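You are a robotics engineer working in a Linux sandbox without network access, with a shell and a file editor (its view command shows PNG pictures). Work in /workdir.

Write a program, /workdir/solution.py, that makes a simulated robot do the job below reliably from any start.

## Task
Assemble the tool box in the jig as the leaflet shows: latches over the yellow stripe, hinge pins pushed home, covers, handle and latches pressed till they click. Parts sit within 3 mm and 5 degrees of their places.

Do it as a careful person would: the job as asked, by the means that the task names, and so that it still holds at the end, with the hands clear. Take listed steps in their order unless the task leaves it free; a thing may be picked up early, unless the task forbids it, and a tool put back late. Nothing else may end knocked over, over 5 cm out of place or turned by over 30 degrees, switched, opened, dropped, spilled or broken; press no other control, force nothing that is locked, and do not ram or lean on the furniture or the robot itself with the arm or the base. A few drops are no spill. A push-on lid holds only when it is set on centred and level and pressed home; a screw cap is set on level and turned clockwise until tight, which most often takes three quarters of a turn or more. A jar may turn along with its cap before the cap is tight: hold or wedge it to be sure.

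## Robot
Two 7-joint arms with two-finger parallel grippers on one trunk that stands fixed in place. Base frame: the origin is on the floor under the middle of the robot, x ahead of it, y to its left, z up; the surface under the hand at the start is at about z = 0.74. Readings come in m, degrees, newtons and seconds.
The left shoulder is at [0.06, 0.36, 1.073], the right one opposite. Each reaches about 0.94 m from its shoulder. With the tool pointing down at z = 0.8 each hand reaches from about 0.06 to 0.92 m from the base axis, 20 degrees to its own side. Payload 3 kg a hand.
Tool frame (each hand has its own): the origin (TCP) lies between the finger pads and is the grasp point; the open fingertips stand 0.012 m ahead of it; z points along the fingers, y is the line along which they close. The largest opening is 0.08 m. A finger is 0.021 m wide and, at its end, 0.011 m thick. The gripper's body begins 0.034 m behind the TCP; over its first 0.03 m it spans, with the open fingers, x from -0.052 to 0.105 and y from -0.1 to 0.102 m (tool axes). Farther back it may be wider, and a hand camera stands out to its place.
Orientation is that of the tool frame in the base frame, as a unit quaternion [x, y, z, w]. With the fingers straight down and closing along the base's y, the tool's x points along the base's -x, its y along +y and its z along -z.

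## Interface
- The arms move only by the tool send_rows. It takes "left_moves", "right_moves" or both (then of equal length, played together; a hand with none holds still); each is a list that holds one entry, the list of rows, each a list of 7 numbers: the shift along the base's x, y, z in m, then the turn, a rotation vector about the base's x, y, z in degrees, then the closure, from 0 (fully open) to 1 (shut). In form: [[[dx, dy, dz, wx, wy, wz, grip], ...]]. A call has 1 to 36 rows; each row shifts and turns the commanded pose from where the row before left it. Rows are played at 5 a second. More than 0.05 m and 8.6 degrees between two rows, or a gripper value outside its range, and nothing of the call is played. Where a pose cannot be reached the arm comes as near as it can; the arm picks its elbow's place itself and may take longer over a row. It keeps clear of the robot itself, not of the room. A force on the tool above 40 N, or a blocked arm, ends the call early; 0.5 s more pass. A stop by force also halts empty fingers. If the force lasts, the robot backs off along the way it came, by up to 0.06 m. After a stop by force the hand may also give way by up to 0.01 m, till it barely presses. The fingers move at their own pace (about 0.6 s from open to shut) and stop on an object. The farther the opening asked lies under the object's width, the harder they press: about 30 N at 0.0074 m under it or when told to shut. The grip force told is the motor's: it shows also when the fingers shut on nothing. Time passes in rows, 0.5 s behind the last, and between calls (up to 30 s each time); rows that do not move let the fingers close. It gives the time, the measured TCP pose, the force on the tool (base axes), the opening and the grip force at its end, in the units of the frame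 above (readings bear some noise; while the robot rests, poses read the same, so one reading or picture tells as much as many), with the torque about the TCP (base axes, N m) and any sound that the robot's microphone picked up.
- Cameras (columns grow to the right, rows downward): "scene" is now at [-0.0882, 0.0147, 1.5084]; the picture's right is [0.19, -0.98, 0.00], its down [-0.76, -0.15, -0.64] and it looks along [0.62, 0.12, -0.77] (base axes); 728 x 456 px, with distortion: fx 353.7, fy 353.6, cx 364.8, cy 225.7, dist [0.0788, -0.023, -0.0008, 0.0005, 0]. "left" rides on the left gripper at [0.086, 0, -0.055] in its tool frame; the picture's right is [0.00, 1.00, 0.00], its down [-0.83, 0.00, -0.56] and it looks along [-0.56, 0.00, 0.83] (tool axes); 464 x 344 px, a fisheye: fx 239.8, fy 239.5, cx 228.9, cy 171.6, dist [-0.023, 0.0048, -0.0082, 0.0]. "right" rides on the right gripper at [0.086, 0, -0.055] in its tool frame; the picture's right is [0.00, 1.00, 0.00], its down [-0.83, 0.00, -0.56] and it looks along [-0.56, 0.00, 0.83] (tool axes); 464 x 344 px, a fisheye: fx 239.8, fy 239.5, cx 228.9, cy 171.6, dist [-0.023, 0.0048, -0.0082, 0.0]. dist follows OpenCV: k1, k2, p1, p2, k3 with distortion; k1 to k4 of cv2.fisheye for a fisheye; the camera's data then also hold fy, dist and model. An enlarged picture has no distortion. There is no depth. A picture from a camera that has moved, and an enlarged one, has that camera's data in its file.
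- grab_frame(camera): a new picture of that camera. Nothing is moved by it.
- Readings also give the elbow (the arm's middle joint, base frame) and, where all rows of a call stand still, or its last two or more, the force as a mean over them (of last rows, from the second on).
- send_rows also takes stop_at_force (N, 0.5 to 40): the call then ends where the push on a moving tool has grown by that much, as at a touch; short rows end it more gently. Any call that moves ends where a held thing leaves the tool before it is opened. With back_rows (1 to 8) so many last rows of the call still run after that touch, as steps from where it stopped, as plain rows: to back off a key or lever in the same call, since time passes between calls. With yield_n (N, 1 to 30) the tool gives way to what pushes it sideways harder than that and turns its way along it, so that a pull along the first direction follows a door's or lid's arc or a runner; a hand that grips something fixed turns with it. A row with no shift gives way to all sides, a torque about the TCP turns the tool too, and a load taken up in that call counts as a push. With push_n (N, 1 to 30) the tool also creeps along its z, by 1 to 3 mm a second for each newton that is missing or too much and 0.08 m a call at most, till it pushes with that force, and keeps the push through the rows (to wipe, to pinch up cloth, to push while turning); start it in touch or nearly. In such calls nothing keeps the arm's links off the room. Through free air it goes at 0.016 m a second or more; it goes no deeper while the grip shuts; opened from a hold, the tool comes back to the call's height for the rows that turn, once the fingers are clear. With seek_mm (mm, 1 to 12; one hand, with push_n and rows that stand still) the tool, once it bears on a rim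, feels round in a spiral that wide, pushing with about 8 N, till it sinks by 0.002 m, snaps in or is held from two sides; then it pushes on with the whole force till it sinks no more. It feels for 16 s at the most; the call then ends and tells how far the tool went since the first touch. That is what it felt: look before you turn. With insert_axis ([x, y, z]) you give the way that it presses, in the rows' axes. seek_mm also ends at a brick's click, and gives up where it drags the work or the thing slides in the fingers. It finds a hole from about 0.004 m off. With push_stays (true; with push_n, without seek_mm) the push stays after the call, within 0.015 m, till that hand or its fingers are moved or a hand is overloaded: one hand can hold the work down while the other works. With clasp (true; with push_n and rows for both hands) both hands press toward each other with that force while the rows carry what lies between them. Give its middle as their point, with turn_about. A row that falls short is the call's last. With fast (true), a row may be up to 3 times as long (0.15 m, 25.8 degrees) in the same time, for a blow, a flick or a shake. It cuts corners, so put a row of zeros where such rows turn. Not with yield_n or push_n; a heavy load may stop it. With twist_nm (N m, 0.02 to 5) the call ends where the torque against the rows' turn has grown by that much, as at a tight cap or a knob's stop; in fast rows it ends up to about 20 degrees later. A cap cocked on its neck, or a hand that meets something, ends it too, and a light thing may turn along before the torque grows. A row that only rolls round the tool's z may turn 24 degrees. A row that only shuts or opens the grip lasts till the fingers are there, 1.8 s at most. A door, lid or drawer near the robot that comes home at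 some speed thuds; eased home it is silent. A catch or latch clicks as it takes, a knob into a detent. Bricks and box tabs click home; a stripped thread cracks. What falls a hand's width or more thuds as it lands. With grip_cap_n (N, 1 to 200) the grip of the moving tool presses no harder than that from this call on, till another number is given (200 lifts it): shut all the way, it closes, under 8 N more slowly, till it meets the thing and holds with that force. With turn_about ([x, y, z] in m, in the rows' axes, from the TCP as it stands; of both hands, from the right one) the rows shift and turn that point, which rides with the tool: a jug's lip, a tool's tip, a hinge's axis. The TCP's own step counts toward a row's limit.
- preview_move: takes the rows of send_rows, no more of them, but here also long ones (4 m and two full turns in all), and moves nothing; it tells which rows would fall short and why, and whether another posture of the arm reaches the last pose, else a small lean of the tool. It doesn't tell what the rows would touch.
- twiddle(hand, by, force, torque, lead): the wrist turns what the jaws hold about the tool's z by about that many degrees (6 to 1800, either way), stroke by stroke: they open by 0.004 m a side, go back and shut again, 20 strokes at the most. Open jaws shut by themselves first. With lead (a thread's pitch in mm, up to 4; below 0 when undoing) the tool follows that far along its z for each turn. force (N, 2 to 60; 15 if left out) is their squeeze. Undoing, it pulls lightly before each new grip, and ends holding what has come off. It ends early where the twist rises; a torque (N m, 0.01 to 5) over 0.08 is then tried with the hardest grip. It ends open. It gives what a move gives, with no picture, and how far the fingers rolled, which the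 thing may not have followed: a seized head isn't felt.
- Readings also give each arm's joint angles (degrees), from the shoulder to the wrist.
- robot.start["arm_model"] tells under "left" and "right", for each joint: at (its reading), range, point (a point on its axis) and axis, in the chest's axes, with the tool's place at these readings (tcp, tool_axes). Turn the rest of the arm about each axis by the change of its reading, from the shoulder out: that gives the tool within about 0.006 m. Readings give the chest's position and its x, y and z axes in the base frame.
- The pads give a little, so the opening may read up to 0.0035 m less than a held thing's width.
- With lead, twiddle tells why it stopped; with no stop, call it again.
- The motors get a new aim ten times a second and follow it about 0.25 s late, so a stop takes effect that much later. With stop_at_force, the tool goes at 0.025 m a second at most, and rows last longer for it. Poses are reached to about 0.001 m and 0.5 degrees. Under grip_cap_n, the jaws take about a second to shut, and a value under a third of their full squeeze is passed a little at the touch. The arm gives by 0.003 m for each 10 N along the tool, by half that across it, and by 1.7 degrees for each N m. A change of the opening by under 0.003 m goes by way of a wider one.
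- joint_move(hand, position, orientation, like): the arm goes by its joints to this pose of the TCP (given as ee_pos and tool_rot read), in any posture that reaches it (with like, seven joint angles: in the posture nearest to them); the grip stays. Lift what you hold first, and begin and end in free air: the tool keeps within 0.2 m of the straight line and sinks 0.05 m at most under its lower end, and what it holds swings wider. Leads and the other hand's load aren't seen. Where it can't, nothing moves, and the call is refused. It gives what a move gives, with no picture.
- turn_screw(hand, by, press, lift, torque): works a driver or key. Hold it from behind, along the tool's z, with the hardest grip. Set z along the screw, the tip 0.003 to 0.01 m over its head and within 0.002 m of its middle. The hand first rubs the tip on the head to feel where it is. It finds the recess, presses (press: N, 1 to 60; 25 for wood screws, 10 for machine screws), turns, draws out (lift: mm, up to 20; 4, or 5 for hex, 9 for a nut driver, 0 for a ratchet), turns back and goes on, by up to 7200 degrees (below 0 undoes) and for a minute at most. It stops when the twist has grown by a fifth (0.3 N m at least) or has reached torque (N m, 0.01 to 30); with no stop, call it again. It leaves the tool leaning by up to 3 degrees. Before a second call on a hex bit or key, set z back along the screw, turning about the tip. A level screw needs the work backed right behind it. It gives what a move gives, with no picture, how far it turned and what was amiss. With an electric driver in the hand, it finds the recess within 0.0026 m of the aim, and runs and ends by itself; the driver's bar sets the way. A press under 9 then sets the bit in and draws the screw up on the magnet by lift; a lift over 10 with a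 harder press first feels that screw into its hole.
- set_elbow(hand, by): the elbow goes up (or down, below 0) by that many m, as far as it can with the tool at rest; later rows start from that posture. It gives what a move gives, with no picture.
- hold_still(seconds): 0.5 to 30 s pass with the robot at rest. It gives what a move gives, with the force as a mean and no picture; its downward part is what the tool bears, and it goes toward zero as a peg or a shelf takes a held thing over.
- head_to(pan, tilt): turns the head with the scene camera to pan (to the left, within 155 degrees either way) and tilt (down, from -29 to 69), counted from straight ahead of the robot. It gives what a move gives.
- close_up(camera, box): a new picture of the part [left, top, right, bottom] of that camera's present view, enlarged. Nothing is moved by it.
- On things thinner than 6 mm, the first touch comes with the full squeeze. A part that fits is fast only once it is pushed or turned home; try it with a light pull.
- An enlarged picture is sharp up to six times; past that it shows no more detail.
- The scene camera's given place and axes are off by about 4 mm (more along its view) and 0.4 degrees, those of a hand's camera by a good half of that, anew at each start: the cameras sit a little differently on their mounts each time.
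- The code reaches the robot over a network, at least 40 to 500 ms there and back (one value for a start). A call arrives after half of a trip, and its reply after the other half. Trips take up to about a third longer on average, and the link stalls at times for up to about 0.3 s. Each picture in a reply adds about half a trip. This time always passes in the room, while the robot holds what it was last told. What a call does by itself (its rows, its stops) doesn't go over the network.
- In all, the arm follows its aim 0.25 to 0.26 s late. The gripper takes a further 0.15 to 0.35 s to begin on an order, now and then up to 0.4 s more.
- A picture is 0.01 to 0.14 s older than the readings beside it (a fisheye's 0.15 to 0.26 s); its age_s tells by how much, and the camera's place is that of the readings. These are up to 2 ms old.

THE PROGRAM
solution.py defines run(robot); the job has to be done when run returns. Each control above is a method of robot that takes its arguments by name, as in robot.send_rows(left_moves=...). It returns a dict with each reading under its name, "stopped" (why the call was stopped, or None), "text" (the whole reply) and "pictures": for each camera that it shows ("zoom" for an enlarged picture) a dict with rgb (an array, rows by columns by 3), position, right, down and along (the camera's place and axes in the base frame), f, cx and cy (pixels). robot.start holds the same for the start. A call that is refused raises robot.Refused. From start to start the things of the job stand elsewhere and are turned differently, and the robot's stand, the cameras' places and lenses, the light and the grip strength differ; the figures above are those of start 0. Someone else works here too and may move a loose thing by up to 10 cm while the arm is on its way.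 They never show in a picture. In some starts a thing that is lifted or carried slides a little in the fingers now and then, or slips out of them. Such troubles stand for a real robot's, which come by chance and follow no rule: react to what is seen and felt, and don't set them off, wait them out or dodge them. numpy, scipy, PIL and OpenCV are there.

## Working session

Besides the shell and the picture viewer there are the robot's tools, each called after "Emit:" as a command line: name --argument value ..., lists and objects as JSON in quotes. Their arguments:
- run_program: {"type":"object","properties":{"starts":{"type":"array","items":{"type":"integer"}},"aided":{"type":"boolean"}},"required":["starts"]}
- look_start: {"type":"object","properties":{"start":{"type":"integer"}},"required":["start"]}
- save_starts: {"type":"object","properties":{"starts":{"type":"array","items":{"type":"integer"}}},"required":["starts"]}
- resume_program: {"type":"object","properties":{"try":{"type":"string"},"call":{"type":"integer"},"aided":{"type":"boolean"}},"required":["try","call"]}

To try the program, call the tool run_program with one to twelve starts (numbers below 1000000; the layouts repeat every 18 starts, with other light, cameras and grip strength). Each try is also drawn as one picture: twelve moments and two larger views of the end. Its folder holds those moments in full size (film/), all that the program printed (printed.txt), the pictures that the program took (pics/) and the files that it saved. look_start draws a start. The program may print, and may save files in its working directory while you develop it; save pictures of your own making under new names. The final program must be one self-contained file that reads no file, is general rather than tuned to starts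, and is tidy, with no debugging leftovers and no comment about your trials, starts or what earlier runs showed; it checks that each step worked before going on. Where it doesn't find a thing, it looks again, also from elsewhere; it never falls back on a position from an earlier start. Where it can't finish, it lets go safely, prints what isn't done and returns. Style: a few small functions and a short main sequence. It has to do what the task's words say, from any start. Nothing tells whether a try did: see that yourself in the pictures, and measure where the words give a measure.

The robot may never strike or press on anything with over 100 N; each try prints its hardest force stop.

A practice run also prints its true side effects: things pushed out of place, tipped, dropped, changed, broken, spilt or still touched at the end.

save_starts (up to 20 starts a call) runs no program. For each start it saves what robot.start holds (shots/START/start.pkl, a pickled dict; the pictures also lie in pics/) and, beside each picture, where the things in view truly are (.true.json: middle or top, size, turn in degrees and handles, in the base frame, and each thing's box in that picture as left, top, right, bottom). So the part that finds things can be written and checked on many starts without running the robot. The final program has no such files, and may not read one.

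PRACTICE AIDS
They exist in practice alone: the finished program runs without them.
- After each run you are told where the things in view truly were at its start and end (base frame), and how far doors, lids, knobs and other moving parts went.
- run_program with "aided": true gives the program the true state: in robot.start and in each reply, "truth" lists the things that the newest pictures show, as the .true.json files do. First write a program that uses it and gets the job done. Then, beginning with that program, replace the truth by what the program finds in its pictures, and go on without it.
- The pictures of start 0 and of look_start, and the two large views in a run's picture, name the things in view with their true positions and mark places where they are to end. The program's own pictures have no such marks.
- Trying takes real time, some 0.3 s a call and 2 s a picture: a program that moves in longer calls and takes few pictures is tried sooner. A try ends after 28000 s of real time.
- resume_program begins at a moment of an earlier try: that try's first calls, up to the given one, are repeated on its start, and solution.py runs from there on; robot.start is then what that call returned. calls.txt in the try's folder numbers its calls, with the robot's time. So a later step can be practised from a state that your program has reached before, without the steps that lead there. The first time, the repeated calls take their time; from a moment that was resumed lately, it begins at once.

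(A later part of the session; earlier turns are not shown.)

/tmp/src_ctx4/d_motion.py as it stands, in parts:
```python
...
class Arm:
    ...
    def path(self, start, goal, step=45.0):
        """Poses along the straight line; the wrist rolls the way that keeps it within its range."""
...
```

```bash
cd /workdir; cmp solution.py /tmp/solution_040.py && echo same; ls runs | tail -20; ls runs/040_start73 | head -20; tail -60 runs/040_start73/calls.txt
```

```text
same
034_start71
035_start68
036_start68
037_start68
038_start68
039_start68
040_start72
040_start73
040_start75
040_start76
040_start77
040_start79
040_start80
040_start83
040_start84
040_start86
040_start87
040_start89
a1
a2
calls.txt
film
film.png
pics
printed.txt
solution.py
1260 2574.9 s send_rows
1261 2575.7 s send_rows
1262 2578.6 s send_rows
1263 2579.6 s send_rows
1264 2580.8 s send_rows
1265 2582.8 s send_rows
1266 2586.0 s joint_move
1267 2589.0 s joint_move
1268 2590.4 s send_rows
1269 2590.6 s close_up
1270 2593.2 s send_rows
1271 2594.4 s send_rows
1272 2595.7 s send_rows
1273 2596.9 s send_rows
1274 2597.9 s send_rows
1275 2600.7 s joint_move
1276 2601.9 s send_rows
1277 2602.0 s close_up
1278 2602.2 s close_up
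1279 2602.4 s close_up
1280 2602.6 s close_up
1281 2604.8 s send_rows
1282 2607.6 s joint_move
1283 2608.8 s send_rows
1284 2608.9 s close_up
1285 2609.8 s send_rows
1286 2612.1 s joint_move
1287 2613.4 s send_rows
1288 2613.5 s close_up
1289 2614.4 s send_rows
1290 2616.8 s joint_move
1291 2618.0 s send_rows
1292 2618.1 s close_up
1293 2619.5 s send_rows
1294 2621.1 s joint_move
1295 2622.3 s send_rows
1296 2622.4 s close_up
1297 2623.3 s send_rows
1298 2625.6 s joint_move
1299 2626.8 s send_rows
1300 2626.9 s close_up
1301 2627.8 s send_rows
1302 2630.1 s joint_move
1303 2631.3 s send_rows
1304 2631.4 s close_up
1305 2663.1 s send_rows
1306 2664.9 s joint_move
1307 2666.1 s send_rows
1308 2666.2 s close_up
1309 2669.1 s send_rows
1310 2669.9 s send_rows
1311 2672.2 s send_rows
1312 2673.4 s send_rows
1313 2674.2 s send_rows
1314 2677.8 s joint_move
1315 2679.0 s send_rows
1316 2680.2 s send_rows
1317 2681.0 s send_rows
1318 2682.0 s joint_move
1319 2683.2 s send_rows
```

```bash
cd /workdir; cat dev/ends.py; python dev/ends.py 040; ls -la pics/m.png
```

```text
"""ends.py RUNPREFIX : montage of the last film frame (box crop) and of the frame before the lid goes on"""
import sys,glob,cv2,numpy as np,os
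ims=[]
for d in sorted(glob.glob('/workdir/runs/%s*'%sys.argv[1])):
    f=cv2.imread(d+'/film.png')[600:,:640]
    last=cv2.imread(sorted(glob.glob(d+'/film/*.png'))[-1])
    h=cv2.cvtColor(last,cv2.COLOR_BGR2HSV); m=((h[...,0]>32)&(h[...,0]<56)&(h[...,1]>120)&(h[...,2]>60)).astype('f4')
    m=cv2.blur(m,(61,41)); x,y=cv2.minMaxLoc(m)[3]
    c=cv2.resize(cv2.getRectSubPix(last,(140,110),(x,y+5)),None,fx=3,fy=3,interpolation=cv2.INTER_CUBIC)
    ims.append(cv2.putText(c,d.split('start')[1],(5,25),0,0.9,(255,0,255),2))
while len(ims)%4: ims.append(ims[0]*0)
cv2.imwrite('/workdir/pics/m.png',np.vstack([np.hstack(ims[i:i+4]) for i in range(0,len(ims),4)]))
-rw-r--r-- 1 agent agent 1721783 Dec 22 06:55 pics/m.png
```

View /workdir/pics/m.png

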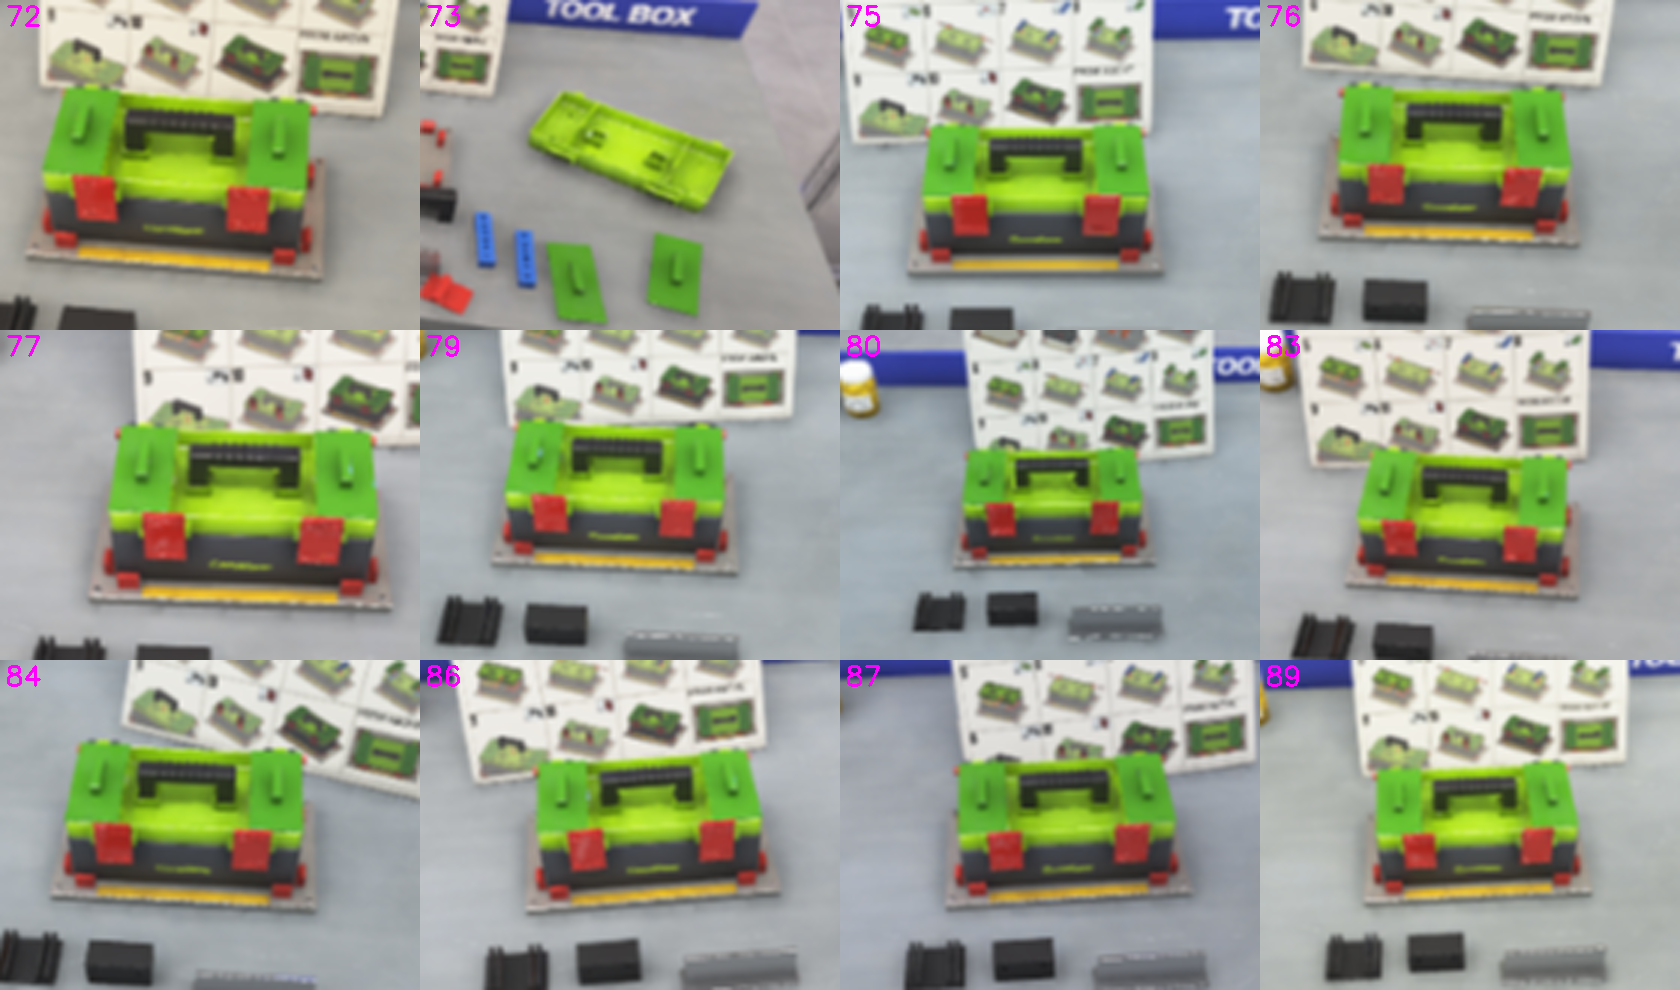

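View /workdir/runs/040_start73/film.png

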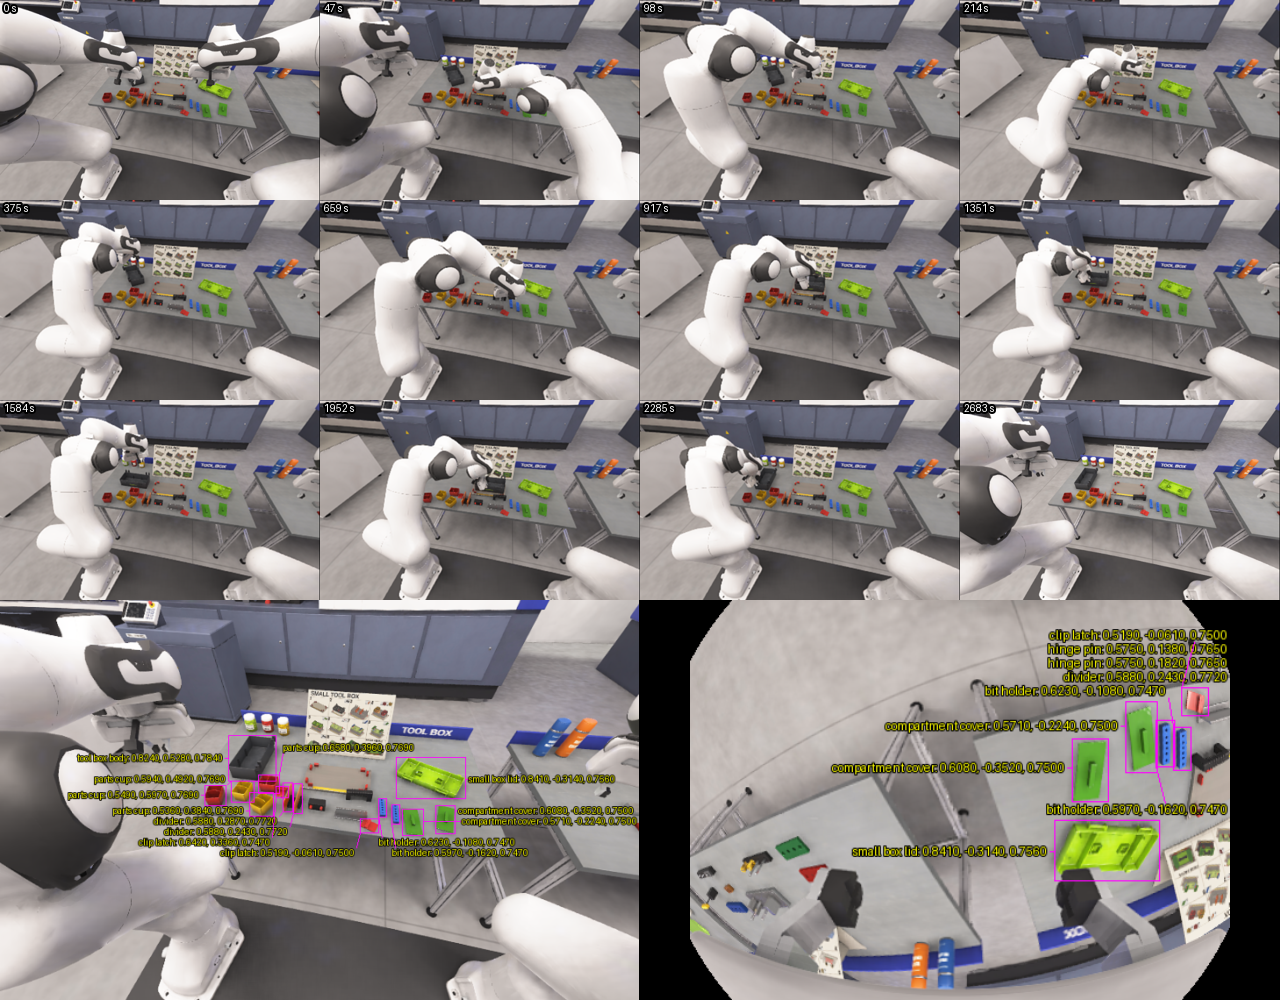

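```bash
cd /workdir; ls runs/040_start73/pics | wc -l; ls runs/040_start73/pics | grep png | tr '\n' ' ' | head -c 6000; echo; awk '{print $4}' runs/040_start73/calls.txt | sort | uniq -c; cat runs/040_start73/printed.txt
```

```text
622
000_left.png 000_right.png 000_scene.png 008_zoom.png 009_zoom.png 010_zoom.png 011_zoom.png 016_zoom.png 021_zoom.png 026_zoom.png 031_zoom.png 041_zoom.png 046_zoom.png 050_zoom.png 055_zoom.png 066_zoom.png 071_zoom.png 076_zoom.png 081_zoom.png 086_zoom.png 090_zoom.png 095_zoom.png 1001_zoom.png 1005_zoom.png 1009_zoom.png 100_zoom.png 1017_zoom.png 1025_zoom.png 1026_zoom.png 1027_zoom.png 1028_zoom.png 1032_zoom.png 1036_zoom.png 1040_zoom.png 1044_zoom.png 1048_zoom.png 104_zoom.png 1052_zoom.png 1057_zoom.png 1066_zoom.png 1074_zoom.png 1082_zoom.png 1083_zoom.png 1084_zoom.png 1085_zoom.png 1089_zoom.png 1093_zoom.png 1097_zoom.png 109_zoom.png 1101_zoom.png 1105_zoom.png 1109_zoom.png 1114_zoom.png 1122_zoom.png 1123_zoom.png 1124_zoom.png 1125_zoom.png 1129_zoom.png 1133_zoom.png 1137_zoom.png 113_zoom.png 1141_zoom.png 1145_zoom.png 1149_zoom.png 1153_zoom.png 1162_zoom.png 1171_zoom.png 1180_zoom.png 1181_zoom.png 1182_zoom.png 1183_zoom.png 1187_zoom.png 118_zoom.png 1191_zoom.png 1195_zoom.png 1199_zoom.png 1203_zoom.png 1207_zoom.png 1211_zoom.png 1221_zoom.png 1225_zoom.png 1230_zoom.png 1235_zoom.png 123_zoom.png 1240_zoom.png 1247_zoom.png 1253_zoom.png 1257_zoom.png 1262_zoom.png 1266_zoom.png 1273_zoom.png 1277_zoom.png 127_zoom.png 1283_zoom.png 1287_zoom.png 1291_zoom.png 1295_zoom.png 1300_zoom.png 1305_zoom.png 1310_zoom.png 1316_zoom.png 1320_zoom.png 132_zoom.png 1330_zoom.png 1338_zoom.png 1339_zoom.png 1340_zoom.png 1341_zoom.png 1345_zoom.png 1349_zoom.png 1353_zoom.png 1357_zoom.png 1361_zoom.png 1365_zoom.png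 1369_zoom.png 136_zoom.png 140_zoom.png 145_zoom.png 154_zoom.png 159_zoom.png 163_zoom.png 171_zoom.png 175_zoom.png 180_zoom.png 184_zoom.png 188_zoom.png 192_zoom.png 197_zoom.png 201_zoom.png 205_zoom.png 210_zoom.png 214_zoom.png 218_zoom.png 222_zoom.png 226_zoom.png 231_zoom.png 239_zoom.png 243_zoom.png 247_zoom.png 251_zoom.png 256_zoom.png 260_zoom.png 268_zoom.png 272_zoom.png 276_zoom.png 280_zoom.png 284_zoom.png 289_zoom.png 294_zoom.png 298_zoom.png 302_zoom.png 306_zoom.png 310_zoom.png 314_zoom.png 319_zoom.png 323_zoom.png 327_zoom.png 332_zoom.png 338_zoom.png 339_zoom.png 340_zoom.png 341_zoom.png 345_zoom.png 349_zoom.png 353_zoom.png 358_zoom.png 362_zoom.png 366_zoom.png 371_zoom.png 382_zoom.png 383_zoom.png 384_zoom.png 385_zoom.png 389_zoom.png 393_zoom.png 397_zoom.png 402_zoom.png 406_zoom.png 410_zoom.png 415_zoom.png 417_zoom.png 427_zoom.png 434_zoom.png 440_zoom.png 446_zoom.png 451_zoom.png 455_zoom.png 460_zoom.png 465_zoom.png 469_zoom.png 476_zoom.png 482_zoom.png 486_zoom.png 491_zoom.png 496_zoom.png 500_zoom.png 506_zoom.png 510_zoom.png 514_zoom.png 518_zoom.png 522_zoom.png 526_zoom.png 536_zoom.png 544_zoom.png 545_zoom.png 546_zoom.png 547_zoom.png 551_zoom.png 555_zoom.png 559_zoom.png 563_zoom.png 567_zoom.png 571_zoom.png 576_zoom.png 585_zoom.png 593_zoom.png 601_zoom.png 602_zoom.png 603_zoom.png 604_zoom.png 608_zoom.png 612_zoom.png 617_zoom.png 621_zoom.png 625_zoom.png 629_zoom.png 633_zoom.png 642_zoom.png 643_zoom.png 644_zoom.png 645_zoom.png 650_zoom.png 654_zoom.png 658_zoom.png 662_zoom.png 666_zoom.png 670_zoom.png 674_zoom.png 684_zoom.png 689_zoom.png 693_zoom.png 700_zoom.png 704_zoom.png 708_zoom.png 712_zoom.png 718_zoom.png 724_zoom.png 728_zoom.png 732_zoom.png 736_zoom.png 740_zoom.png 745_zoom.png 751_zoom.png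 755_zoom.png 760_zoom.png 767_zoom.png 771_zoom.png 775_zoom.png 779_zoom.png 790_zoom.png 798_zoom.png 799_zoom.png 800_zoom.png 801_zoom.png 805_zoom.png 809_zoom.png 813_zoom.png 818_zoom.png 822_zoom.png 826_zoom.png 830_zoom.png 838_zoom.png 839_zoom.png 840_zoom.png 841_zoom.png 845_zoom.png 849_zoom.png 853_zoom.png 858_zoom.png 862_zoom.png 866_zoom.png 870_zoom.png 881_zoom.png 882_zoom.png 883_zoom.png 884_zoom.png 888_zoom.png 892_zoom.png 896_zoom.png 900_zoom.png 904_zoom.png 909_zoom.png 913_zoom.png 922_zoom.png 926_zoom.png 930_zoom.png 934_zoom.png 938_zoom.png 942_zoom.png 947_zoom.png 952_zoom.png 957_zoom.png 961_zoom.png 965_zoom.png 969_zoom.png 976_zoom.png 980_zoom.png 984_zoom.png 988_zoom.png 992_zoom.png 996_zoom.png 
    308 close_up
    207 joint_move
    804 send_rows
Stopped because the fingers met something beside the body. Not done: body, divider, divider, yellow cup, yellow cup, red cup, red cup, lid, pin, pin, holder, holder, cover, cover, handle, latch, latch.
```

```bash
cd /workdir; ls src; wc -l src/*; cat src/j_main.py
```

```text
a_geometry.py
b_models.py
c_fit.py
d_motion.py
e_find.py
f_kinds.py
g_bench.py
h_plan.py
i_work.py
j_main.py
   203 src/a_geometry.py
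    86 src/b_models.py
   198 src/c_fit.py
   196 src/d_motion.py
   262 src/e_find.py
   118 src/f_kinds.py
   305 src/g_bench.py
   223 src/h_plan.py
   350 src/i_work.py
    66 src/j_main.py
  2007 total


# ---------------------------------------------------------------- the job

TRIES = 14


def prepare(bench):
    """Finds the jig and all parts; those that have a front and a back are looked at from close by."""
    views = head_views(bench)
    for pan, tilt in ((0, 45), (25, 45), (-25, 45)):
        if find_jig(views[0]) is None:
            bench.robot.head_to(pan=pan, tilt=tilt)
            bench.head = bench.robot.grab_frame(camera="scene")["pictures"]["scene"]
            views = head_views(bench)
    find_station(bench, views)
    first_survey(bench, views)
    refit_stands(bench)
    for part in bench.loose():
        part.lost = part.kind.twins is ONE_WAY
        if part.lost:
            search(bench, part, views)
    new_survey(bench, views)


def empty_hands(bench):
    """Draws the empty hands away, and lays down what the others hold."""
    for arm in sorted(bench.arms, key=lambda arm: arm.load is not None):
        if arm.load:
            hold = plan_release(bench, arm)
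            if hold is None:
                raise Trouble("there is no room for the %s" % arm.load.kind.name)
            set_down(bench, hold)
        arm.go(shift(*20 * upward(arm.tool)) @ arm.aim, step=8)
        park(bench, arm)


def persist(bench, step):
    """Does a step; after any trouble it frees the hands, finds the parts anew and tries again."""
    for attempt in range(TRIES):
        try:
            if attempt:
                empty_hands(bench)
                if bench.handled:
                    bench.handled.lost, bench.handled = True, None
                new_survey(bench, head_views(bench))
            return assemble(bench, *step)
        except Trouble:
            if attempt == TRIES - 1:
                raise
            for arm in bench.arms:
                arm.misses.append(arm.aim)
            meeting_place.cache_clear()


def run(robot):
    bench, steps = Bench(robot), list(STEPS)
    try:
        prepare(bench)
        while steps:
            persist(bench, steps[0])
            steps.pop(0)
    except Trouble as trouble:
        print("Stopped because %s. Not done: %s." % (trouble, ", ".join(step[0] for step in steps)))
    with suppress(Trouble):
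        empty_hands(bench)
```

```bash
cd /workdir; cat src/i_work.py
```

```text
# ---------------------------------------------------------------- taking, passing and fitting parts

# How far from its place a part may seem to be when it is home.
SEATED = 2.5
# Where a part is tried, across its way, when it does not go in.
NEAR_TRIALS = [(0, 0)] * 2 + [s * 1.4 * turn(z=angle)[:2, 0] for angle in range(0, 180, 60) for s in SIDES]
FAR_TRIALS = [(0, 0)] + [s * 2.8 * turn(z=angle)[:2, 0] for angle in range(0, 180, 30) for s in SIDES]


def inspect(bench, arm, part):
    """Fits a loose part, and the parts right beside it, in a picture from the hand above it."""
    def fit_within(thing, far):
        frame = upright_frame(thing.model, thing.pose)
        return fit(thing.model, thing.pose, [view], (far, far, 0.3, 0.2, 0.2, far + 1), bench.around(thing), frame)

    under = arm.tool[:3, 3] + upward(arm.tool) * (part.middle[2] - arm.tool[2, 3]) / upward(arm.tool)[2]
    view = arm.look(np.vstack([part.corners, under + 40 * np.array([X, -X, Y, -Y])]))
    beside = [other for other in bench.loose()
              if other is not part and clearance(other.model, other.pose, [(part.model, part.pose)], 35) < 35]
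    for thing in (*beside, part):
        found = fit_within(thing, 3)
        if thing is part and found.outline < SEEN + 0.15:
            found = better(found, fit_within(part, 9), 0.2)
        if found.outline > SEEN:
            thing.pose = found.pose
    if found.outline <= SEEN:
        raise Trouble("the %s is not where it was" % part.kind.name)


def over(part, tool, room):
    """The tool drawn back until its fingertips stand that far above the part."""
    rise = max(TABLE_Z + 47, part.corners[:, 2].max()) + room - place_of(tool, 12 * Z)[2]
    return shift(*upward(tool) * rise / upward(tool)[2]) @ tool


def opening_for(hold, others):
    """The opening that leaves the fingers most room, toward the part and toward its neighbours."""
    def room(spare):
        hand = hand_model(round(hold.grip.width + spare))
        return min(spare / 2, clearance(hand, hold.pose @ hold.grip.tool, others) + 1)
    return min(80, hold.grip.width + max((12, 9, 6), key=room))


def close_on(arm, part, grip):
    """Shuts the fingers, which centres the part between them."""
    error = six_of(inv(arm.tool) @ part.pose @ grip.tool) * (1, 0, 1, 0, 1, 0)
    arm.grip(0)
    if arm.opening < 1 or abs(arm.opening + 0.5 - grip.width) > 3:
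        arm.grip(grip.width + 10)
        raise Trouble("the fingers did not close on the %s" % part.kind.name)
    arm.load, arm.gripped, arm.hold = part, grip, nudge(error) @ inv(grip.tool)


def work_loose(bench, arm):
    """Draws the part in the hand lengthwise off a fixture that it is caught on, with a moderate pull, and lets go.

    Where one finger can draw it alone, the other stands off, so that the part may spring free."""
    part, start, arm.load = arm.load, arm.tool, None
    points = np.vstack([place_of(inv(part.pose) @ thing.pose, thing.model.points) for thing in bench.things
                        if thing.kind is None and thing.model not in (PLATE, STRIPE)])
    gaps, longest = part.model.gaps(points).min(1), np.argmax(part.model.half)
    way = unit(part.pose[:3, longest] * (1, 1, 0)) * np.sign((part.model.middle - points[np.argmin(gaps)])[longest])
    if abs(way @ start[:3, 1]) > 0.7:
        arm.grip(arm.gripped.width + 8)
    for _ in range(60 if gaps.min() < 2 and part.model not in (BODY, PIN) else 0):
        if (arm.tool - start)[:3, 3] @ way < 18:
            arm.go(shift(*way * (25 + arm.force @ way) / 7) @ arm.aim, step=2, rest=6)
    arm.go(arm.tool)
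    arm.grip(arm.gripped.width + 8)


def pick(bench, part, hold):
    """Takes the part that lies under the hand, and lifts it."""
    arm, tool, pull = hold.arm, hold.pose @ hold.grip.tool, way_out(bench, part)
    arm.asked = opening_for(hold, bench.around(part))
    arm.settle(over(part, tool, 8), 1.5)
    arm.go(tool, step=5, stop_at_force=6)
    if (arm.tool - tool)[:3, 3] @ upward(tool) > 3:
        raise Trouble("the fingers met something beside the %s" % part.kind.name)
    part.pose, part.times_pushed = hold.pose, 0
    close_on(arm, part, hold.grip)
    freed = shift(*pull) @ arm.aim
    if not arm.go(freed, shift(z=12) @ freed, step=4, stop_at_force=20):
        work_loose(bench, arm)
        raise Trouble("the %s did not come up" % part.kind.name)


def check_load(bench, arm, *also, again=False):
    """Fits the part between the fingers, where it may have slid or swung; the view also shows these points.

    When it is checked again after a touch, the earlier fit stands unless the view plainly speaks against it."""
    def fit_from(swing, spread):
        return fit(part.model, arm.tool @ turn(y=swing) @ arm.hold, [view], spread, bench.around(), arm.tool)

    part = arm.load
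    view = arm.look(np.vstack([place_of(arm.tool @ arm.hold, part.model.corners), *also]))
    found = fit_from(0, (1.5, 0.4, 1.5, 1.5, 2, 0.7))
    for swing in (0, 15, -15, 30, -30) if again or found.outline < SEEN + 0.15 else ():
        found = better(found, fit_from(swing, (5, 0.4, 5, 2, 7, 1)), 0.1)
    if again:
        found = better(fit_from(0, np.zeros(6)), found, 0.15)
    if found.outline < SEEN:
        raise Trouble("the %s is not between the fingers as it was" % part.kind.name)
    arm.hold = inv(arm.tool) @ found.pose
    return view


def let_go(arm, away=None, spare=7):
    """Opens the fingers a little and draws the hand away."""
    part, arm.load = arm.load, None
    part.pose = arm.tool @ arm.hold
    arm.grip(arm.gripped.width + spare)
    arm.go(shift(*15 * (upward(arm.tool) if away is None else away)) @ arm.aim, step=6)


def set_down(bench, hold):
    """Lays the part in the hand on the table."""
    arm, part = hold.arm, hold.arm.load
    travel(bench, arm, raised(arm, hold.pose @ inv(arm.hold), TABLE_Z + 30))
    with suppress(Trouble):
        check_load(bench, arm)
    arm.go(shift(z=-2) @ hold.pose @ inv(arm.hold), step=4, stop_at_force=4)
    let_go(arm)
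    part.pose = hold.pose


def hand_over(bench, route):
    """Passes the part to the other hand."""
    giver, taker, grip, part = route.pick.arm, route.put.arm, route.put.grip, route.pick.arm.load
    travel(bench, giver, route.meeting @ inv(giver.hold))
    check_load(bench, giver)
    part.pose, taker.asked = giver.tool @ giver.hold, min(80, grip.width + 12)
    travel(bench, taker, part.pose @ grip.tool @ shift(z=-130))
    try:
        taker.go(part.pose @ grip.tool @ shift(z=-40), step=25, rest=2)
        giver.grip(0)
        check_load(bench, giver)
        part.pose = giver.tool @ giver.hold
        fingers = [(hand_as_seen(round(giver.opening)), giver.tool)]
        found = fit(part.model, part.pose, [taker.look(part.corners)], (1, 1, 1, 0.7, 0.7, 0.7), fingers)
        part.pose = found.pose if found.outline > SEEN else part.pose
        taker.settle(part.pose @ grip.tool @ shift(z=-25))
        if not taker.go(part.pose @ grip.tool, step=5, stop_at_force=5):
            raise Trouble("the hands met in passing the %s" % part.kind.name)
        close_on(taker, part, grip)
        let_go(giver, -giver.tool[:3, 2], 11)
    finally:
        empty = giver if taker.load else taker
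        empty.go(empty.aim @ shift(z=-110), step=20)
    park(bench, giver)


def refit_parent(bench, arm, parent, view):
    """Moves the estimate of the body or the lid some way toward what the view shows; the jig leaves it little play."""
    others = bench.around(parent) + shapes(arm, arm.tool)[1:]
    found = fit(parent.model, parent.pose, [view], (0.5, 0.5, 0.1, 0.05, 0.05, 0.2), others)
    if parent.kind and found.outline > SEEN:
        parent.pose = parent.pose @ nudge(0.3 * six_of(inv(parent.pose) @ found.pose))


def insert(bench, hold, parent, slot):
    """Lines the part in the hand up with its place and slides it in; if it meets an edge, tries a little aside."""
    arm, part, kind = hold.arm, hold.arm.load, hold.arm.load.kind
    twin, entry = nearest_twin(kind, parent.pose @ slot, hold.pose), max(4, kind.lead - 8)
    stages = [before for before in (13, 10, 10, kind.short or -3) if before < entry]

    def tool_at(before, trial=(0, 0)):
        aside = trial[0] * np.cross(kind.way, Y) + (trial[1] - kind.shy * (before > 12)) * Y
        return parent.pose @ slot @ shift(*aside - before * kind.way) @ twin @ inv(arm.hold)

    travel(bench, arm, shift(z=25 if kind.way[2] == 0 else 0) @ tool_at(kind.lead + 12))
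    for count, trial in enumerate(NEAR_TRIALS + FAR_TRIALS):
        arm.go(tool_at(kind.lead + 8), step=8, rest=2, stop_at_force=10)
        view = check_load(bench, arm, place_of(parent.pose @ slot, part.model.corners), again=count > 0)
        refit_parent(bench, arm, parent, view)
        arm.settle(tool_at(kind.lead + 3, trial))
        if arm.go(tool_at(entry, trial), step=1, stop_at_force=6):
            arm.go(*(tool_at(before, trial) for before in stages), step=2.5, stop_at_force=10)
        lenient = count >= len(NEAR_TRIALS)
        entered = has_entered(kind, arm.tool @ arm.hold, parent.pose @ slot, kind.lead / (2 if lenient else 5))
        if entered and kind.clicks and not arm.clicked:
            arm.go(tool_at(-8, trial), step=2, stop_at_force=22)
        if arm.clicked or entered and (lenient or not kind.clicks):
            let_go(arm)
            if arm.clicked or not kind.pushes:
                part.pose = parent.pose @ slot @ twin
            return
    arm.go(tool_at(kind.lead + 8), step=8)
    raise Trouble("the %s does not go in" % kind.name)


def nearest_twin(kind, place, pose):
    return min(kind.twins, key=lambda twin: apart(place @ twin, pose)[1])


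def sits(kind, pose, place, short):
    """Whether a part at this pose is in line with its place, and no more than so far short of it."""
    off = pose @ inv(nearest_twin(kind, place, pose))
    move = place_of(inv(place) @ off, kind.model.middle) - kind.model.middle
    left, slack = move @ -kind.way, min(short, 5)
    in_line = np.linalg.norm(move + left * kind.way) < slack + 0.5 and apart(off, place)[1] < 2 * slack
    return in_line and -6 < left < short


def has_entered(kind, pose, place, short=SEATED):
    """Whether a part at this pose is in its place, or so far in that it can be pushed home."""
    return sits(kind, pose, place, (kind.lead + kind.short) / 2 if kind.pushes else short)


def push_home(bench, part, place, force):
    """Presses the part in with shut fingers."""
    kind, back = part.kind, -place[:3, :3] @ part.kind.way
    options = holds(bench, kind.pushes, [place @ twin for twin in kind.twins], bench.around(part)).values()
    if not options:
        raise Trouble("the fingers cannot get at the %s" % kind.name)
    hold = min(options, key=lambda hold: hold.cost + sum(apart(hold.arm.tool, hold.pose @ hold.grip.tool)) / 20)
    arm, tool, twin = hold.arm, hold.pose @ hold.grip.tool, nearest_twin(kind, place, part.pose)
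    before = shift(*((part.pose - place @ twin)[:3, 3] @ back + 6) * back) @ tool
    park(bench, bench.other(arm))
    arm.go(shift(z=max(0, 12 + before[2, 3] - arm.aim[2, 3])) @ arm.aim)
    arm.asked = 0
    travel(bench, arm, shift(z=12) @ before)
    arm.grip(0)
    arm.settle(before)
    arm.go(shift(*-0.6 * force * back) @ tool, step=3, stop_at_force=force)
    part.pose = shift(*max(0, (arm.tool - tool)[:3, 3] @ back) * back) @ place @ twin
    arm.go(shift(*(6 + max(0, (tool - arm.aim)[:3, 3] @ back)) * back) @ arm.aim, step=6)


def verify(bench, part, place):
    """Looks whether the part sits in its place, if need be from several sides."""
    def fit_to(views):
        return fit(part.model, part.pose, views, (1.5, 1.5, 1.5, 1, 1, 1), bench.around(part))

    arm = min(bench.arms, key=lambda arm: np.linalg.norm(arm.tool[:3, 3] - part.middle))
    arm.go(shift(z=45) @ arm.aim, rest=2)
    found, clicked = fit_to([arm.look(part.corners)]), any(arm.clicked for arm in bench.arms)
    if not clicked and (found.outline < SEEN or not sits(part.kind, found.pose, place, SEATED)):
        found = fit_to(study(bench, part.middle, part.model.radius + 25, 190 + part.model.radius / 2))
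        if found.outline < SEEN or not sits(part.kind, found.pose, place, SEATED):
            raise Trouble("the %s does not sit in its place" % part.kind.name)
    seat = place @ nearest_twin(part.kind, place, part.pose)
    part.pose = seat @ nudge(six_of(inv(seat) @ found.pose) * (0.3, 0.3, 0, 0, 0, 0.3) * (found.outline > SEEN))


def finish(bench, part, place):
    """Presses a part home that has entered its place, till it clicks if it should, and checks it."""
    kind, bench.handled = part.kind, part
    part.times_pushed += 1
    for force in ((25, 35) if kind.clicks else (20,)) if kind.pushes else ():
        if not any(arm.clicked for arm in bench.arms):
            push_home(bench, part, place, force)
    if kind.clicks and not any(arm.clicked for arm in bench.arms):
        raise Trouble("the %s has not clicked" % kind.name)
    verify(bench, part, place)
    part.loose, bench.handled, bench.named[kind.name] = False, None, part
    for arm in bench.arms:
        arm.clicked = False


def take(bench, choose):
    """Plans, looks at the chosen part from close by, plans anew if it lies otherwise, and takes it."""
    seen = None
    for _ in range(4):
        route, part = choose()
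        if route.cost == np.inf:
            return route
        arm, tool, bench.handled = route.pick.arm, route.pick.pose @ route.pick.grip.tool, part
        if seen is part and max(apart(arm.tool, over(part, tool, 25))) < 15:
            break
        park(bench, bench.other(arm))
        arm.asked = opening_for(route.pick, bench.around(part))
        travel(bench, arm, over(part, tool, 25))
        inspect(bench, arm, part)
        seen = part
    pick(bench, part, route.pick)
    return route


def drag(bench, part, hold, move):
    """Bears lightly on the part with shut fingers, draws it over the table and finds it anew."""
    arm, tool, bench.handled = hold.arm, hold.pose @ hold.grip.tool, part
    park(bench, bench.other(arm))
    arm.asked = 0
    travel(bench, arm, shift(z=15) @ tool)
    arm.go(shift(z=-3) @ tool, step=3, stop_at_force=3)
    for _ in range(9):
        if arm.force[2] < 7:
            arm.go(shift(z=-1) @ arm.aim, rest=2)
    arm.go(shift(*move) @ arm.aim, step=4, stop_at_force=20)
    arm.go(shift(z=30) @ arm.aim)
    part.pose, part.lost = shift(*0.7 * move) @ part.pose, True
    search(bench, part, head_views(bench))


def make_room(bench, parts):
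    """For parts that the fingers cannot get at: takes a neighbour away, or draws one of them into the open."""
    other = in_the_way(bench, parts)
    if other:
        return set_aside(bench, other)
    for part in parts:
        way = plan_drag(bench, part)
        if way:
            return drag(bench, part, *way)
    bench.handled = parts[0]
    raise Trouble("the %s cannot be gripped" % parts[0].kind.name)


def set_aside(bench, part):
    route = take(bench, lambda: plan_aside(bench, part))
    if route.cost == np.inf:
        make_room(bench, [part])
    else:
        set_down(bench, route.put)
        part.times_moved += 1


def bring(bench, parts, parent, slot):
    """Takes one of these parts a stage on: into its place, or to where it can be gripped better."""
    route = take(bench, lambda: plan(bench, parts, parent.pose @ slot))
    if route.cost == np.inf:
        make_room(bench, parts)
    elif route.stopover:
        set_down(bench, route.put)
    else:
        if route.meeting is not None:
            hand_over(bench, route)
        insert(bench, route.put, parent, slot)


def assemble(bench, name, parent, slot):
    """Does one step of the leaflet."""
    kind, parent, box = KINDS[name], bench.named[parent], [(FINISHED_BOX, bench.named["jig"].pose)]
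    for _ in range(12):
        place = bench.place = parent.pose @ slot
        parts = [part for part in bench.loose() if part.kind is kind]
        if not parts:
            raise Trouble("the %s is not to be seen" % name)
        for part in parts:
            take_out = part.times_pushed > 1 and picks(bench, part, bench.around(part))
            if has_entered(kind, part.pose, place) and not take_out:
                return finish(bench, part, place)
        blocking = shut_in(bench, BODY if name == "body" else FINISHED_BOX) if name in ("body", "lid") else ()
        if blocking:
            set_aside(bench, blocking[0])
        else:
            bring(bench, [part for part in parts if clearance(part.model, part.pose, box) < 2] or parts, parent, slot)
    raise Trouble("the %s could not be brought to its place" % name)
```

```bash
cd /workdir; python - <<'E'
import cv2,glob,numpy as np,os
fs=sorted(glob.glob('runs/040_start73/pics/*_zoom.png'),key=lambda f:int(os.path.basename(f).split('_')[0]))
fs=[f for f in fs if 330<=int(os.path.basename(f).split('_')[0])<=720]
ims=[]
for f in fs:
    im=cv2.resize(cv2.imread(f),(160,130),interpolation=cv2.INTER_AREA)
    ims.append(cv2.putText(im,os.path.basename(f).split('_')[0],(3,16),0,0.55,(255,0,255),2))
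while len(ims)%11: ims.append(ims[0]*0)
cv2.imwrite('pics/m73.png',np.vstack([np.hstack(ims[i:i+11]) for i in range(0,len(ims),11)]))
print(len(fs))
E
cat dev/x_trace.py
```

```text
89


# ---- development tracing (not part of the final program)
import time, pickle, traceback, os
np.set_printoptions(precision=1, suppress=True, linewidth=220)
DEV = {'calls': 0, 't': 0.0, 'pic': 0, 'bench': None, 't0': time.time(), 'robot': None}
NAMES = {id(v): k for k, v in list(globals().items()) if isinstance(v, Model)}
NAMES.update({id(v): k for k, v in CUPS.items()})
def log(*a):
    with open('log.txt', 'a') as f: print('%3d %6.1f' % (DEV['calls'], DEV['t']), *a, file=f)
def spin_and_lean(tool):
    axis = np.cross((0, 0, -1), tool[:3, 2])
    lean = unit(axis)[:2] * np.degrees(np.arctan2(np.linalg.norm(axis), -tool[2, 2]))
    return yaw_of(turn(*-lean) @ tool @ DOWN), lean
def _short(x):
    if isinstance(x, Thing): return '%s@%s' % (NAMES[id(x.model)], x.middle.round())
    if isinstance(x, (Arm, Kind)): return x.name
    if isinstance(x, Hold):
        t = x.pose @ x.grip.tool; s, l = spin_and_lean(t)
        return 'Hold(%s c%.1f w%.0f at %s spin %d lean %s post %s)' % (x.arm.name, x.cost, x.grip.width, t[:3, 3].round(), s, l.round(), np.int32(x.arm.posture(t)[0]))
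    if isinstance(x, Route): return 'Route(%s meet %s)' % (_short(x.put), None if x.meeting is None else six_of(x.meeting).round())
    if isinstance(x, np.ndarray) and x.shape == (4, 4): return str(six_of(x).round())
    if isinstance(x, (Bench, list)) or callable(x): return ''
    return str(x)
class Spy:
    def __init__(s, robot): s.r, s.start, s.Refused = robot, robot.start, robot.Refused
    def __getattr__(s, name):
        def call(**k):
            try: r = getattr(s.r, name)(**k)
            except s.Refused as e:
                log('   REFUSED', name, str(e)[:200], np.int32(k.get('like', []))); raise
            DEV['calls'] += 1; DEV['t'] = r.get('t', DEV['t'])
            DEV['reply'] = r
            if name in ('send_rows', 'joint_move'):
                h = k.get('hand') or ('left' if 'left_moves' in k else 'right')
                with open('all.txt', 'a') as f: print(DEV['calls'], DEV['t'], h[0], len(k.get(h + '_moves', [[]])[0]), k.get('stop_at_force', ''), np.array(r[h + '_ee_pos']) * 1000, r[h + '_force'], round(r[h + '_width'] * 1000, 1), np.int32(r[h + '_joint angles']), 'STOP' * bool(r['stopped']), file=f)
                if name == 'joint_move' and np.abs(np.array(k['like']) - r[h + '_joint angles']).max() > 8: log('   unlike', h, np.int32(k['like']), np.int32(r[h + '_joint angles']))
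                odd = [l for l in r['text'].split('\n') if not l.startswith(('t:', 'left_', 'right_', 'chest', 'head', 'stops so far', 'stopped', 'left joints', 'right joints'))]
                if r['stopped'] or odd or DEV.get('all'):
                    log('   !', h, (r['stopped'] or '').replace('the force on the tool changed by as much as was asked', 'TOUCH').split(';')[0][:120], odd, 'at', np.array(r[h + '_ee_pos']) * 1000, 'F', r[h + '_force'], 'w', round(r[h + '_width'] * 1000, 1))
            return r
        return call
def _wrap(name):
    inner = globals()[name]
    def f(*a, **k):
        log(name, *[_short(x) for x in a]); return inner(*a, **k)
    globals()[name] = f
for _n in DEV.get('wrap', 'drag pick set_down hand_over insert push_home set_aside in_the_way search study'.split()): _wrap(_n)
_fit = fit
def fit(model, pose, views, spread, others=(), frame=None):
    r = _fit(model, pose, views, spread, others, frame)
    if views[0].tool is not None and not DEV.get('quiet'):
        fr = pose @ shift(*model.middle) if frame is None else frame
        log('   fit', NAMES[id(model)], 'pic', getattr(views[0], 'n', '?'), 'd', six_of(inv(fr) @ r.pose @ inv(pose) @ fr), 'q %.2f %.2f' % r[1:3], 'mid', place_of(r.pose, model.middle), 'yaw %.1f' % yaw_of(r.pose))
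        if hasattr(views[0], 'n'):
            with open('fits.pkl', 'ab') as f:
                pickle.dump((views[0].n, NAMES[id(model)], pose, spread, [(NAMES.get(id(m), 'hand'), p) for m, p in others], frame, r.pose, views[0].pose, views[0].tool, views[0].opening, views[0].f), f)
    return r
_look = Arm.look
def look(self, points):
    v = _look(self, points); v.n = DEV['pic'] = DEV['calls']
    return v
Arm.look = look
_settle = Arm.settle
def settle(self, goal, within=1.0):
    e0, n = six_of(inv(self.tool) @ goal), DEV['calls']; _settle(self, goal, within)
    with open('settle.txt', 'a') as f: print(n, self.name, DEV['calls'] - n, e0, six_of(inv(self.tool) @ goal).round(2).tolist(), file=f)
Arm.settle = settle
_close_on = close_on
def close_on(arm, part, grip):
    try: _close_on(arm, part, grip)
    finally: log('   closed', round(arm.opening, 1), 'of', grip.width, 'F', arm.force)
_let_go = let_go
def let_go(arm, *a):
    p = arm.tool @ arm.hold
    log('   let go', six_of(inv(DEV['bench'].named['jig'].pose) @ p), 'F', arm.force); _let_go(arm, *a)
_verify = verify
def verify(bench, part, place):
    _verify(bench, part, place); log('   off', (six_of(inv(place @ nearest_twin(part.kind, place, part.pose)) @ part.pose) / 0.3)[[0, 1, 5]])
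_calibrate = calibrate
def calibrate(bench):
    old = [a.mount for a in bench.arms]; _calibrate(bench)
    log('calibrated', [(six_of(inv(m) @ a.mount).round(2).tolist(), round(a.zoom, 4)) for m, a in zip(old, bench.arms)], six_of(bench.named['jig'].pose).round(2).tolist())
_examine = examine
def examine(kind, views, known, point, expected):
    with open('examine.pkl', 'ab') as f:
        pickle.dump((kind.name, [(v.n, v.pose, v.tool, v.opening, v.f) for v in views], [(NAMES[id(m)], p) for m, p in known], point, expected), f)
    DEV['quiet'], t = True, time.time(); r = _examine(kind, views, known, point, expected); DEV['quiet'] = False
    log('   examined', kind.name, [v.n for v in views], point, None if r is None else (place_of(r, kind.model.middle), r[2, :3].round(2).tolist(), round(yaw_of(r))), 'real %d' % (time.time() - t))
    return r
def _init(s, text):
    Exception.__init__(s, text); log('TROUBLE', text); print(DEV['calls'], text)
Trouble.__init__ = _init
def dump(bench, tag):
    state = dict(things=[(NAMES[id(t.model)], t.pose, t.kind and t.kind.name, t.loose) for t in bench.things], lost=[t.lost for t in bench.things],
                 named={k: bench.things.index(t) for k, t in bench.named.items()}, fix=bench.head_fix, extent=bench.extent,
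                 arms=[(a.mount, a.zoom, a.asked, a.aim) for a in bench.arms], calls=DEV['calls'], start={**bench.robot.start, 'text': '', 'pictures': {k: {**v, 'rgb': np.shape(v['rgb'])} for k, v in bench.robot.start['pictures'].items()}}, tools=[a.tool for a in bench.arms])
    with open('states.pkl', 'ab') as f: pickle.dump((tag, state), f)
_assemble = assemble
def assemble(bench, name, parent, slot):
    log('=== assemble', name, slot[:3, 3], 'real %d' % (time.time() - DEV['t0'])); dump(bench, name)
    _assemble(bench, name, parent, slot)
_prepare = prepare
def prepare(bench):
    DEV['bench'] = bench; _prepare(bench); dump(bench, 'prepared')
def restore(robot, state):
    start = dict(state['start']); start['pictures'] = {k: {**v, 'rgb': np.zeros(v['rgb'], 'u1')} for k, v in start['pictures'].items()}
    now = {k: v for k, v in robot.start.items() if k != 'pictures'}
    robot.start = start; b = Bench(robot)
    for nm, p, k, loose in state['things']: b.add(CUPS[nm] if nm in CUPS else globals()[nm], p, KINDS.get(k)).loose = loose
    b.named = {k: b.things[i] for k, i in state['named'].items()}; b.head_fix, b.extent = state['fix'], state['extent']
    for a, (m, z, asked, aim) in zip(b.arms, state['arms']):
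        a.mount, a.zoom, a.asked, a.aim = m, z, asked, aim
        if 'left_ee_pos' in now: a.reply = now
    for t, l in zip(b.things, state.get('lost', [])): t.lost = l
    DEV['calls'] = state['calls']; DEV['bench'] = b
    return b
_run = run
def run(robot):
    try: _run(Spy(robot))
    except Exception as e:
        log(traceback.format_exc()[-900:]); print('EXC', DEV['calls'], repr(e))
    log('END real %d' % (time.time() - DEV['t0']))
def load_states(run):
    S, f = [], open('/workdir/runs/%s/states.pkl' % run, 'rb')
    while True:
        try: S.append(pickle.load(f))
        except EOFError: return S
def state_at(run, call):
    return [s for t, s in load_states(run) if s['calls'] <= call][-1]
```

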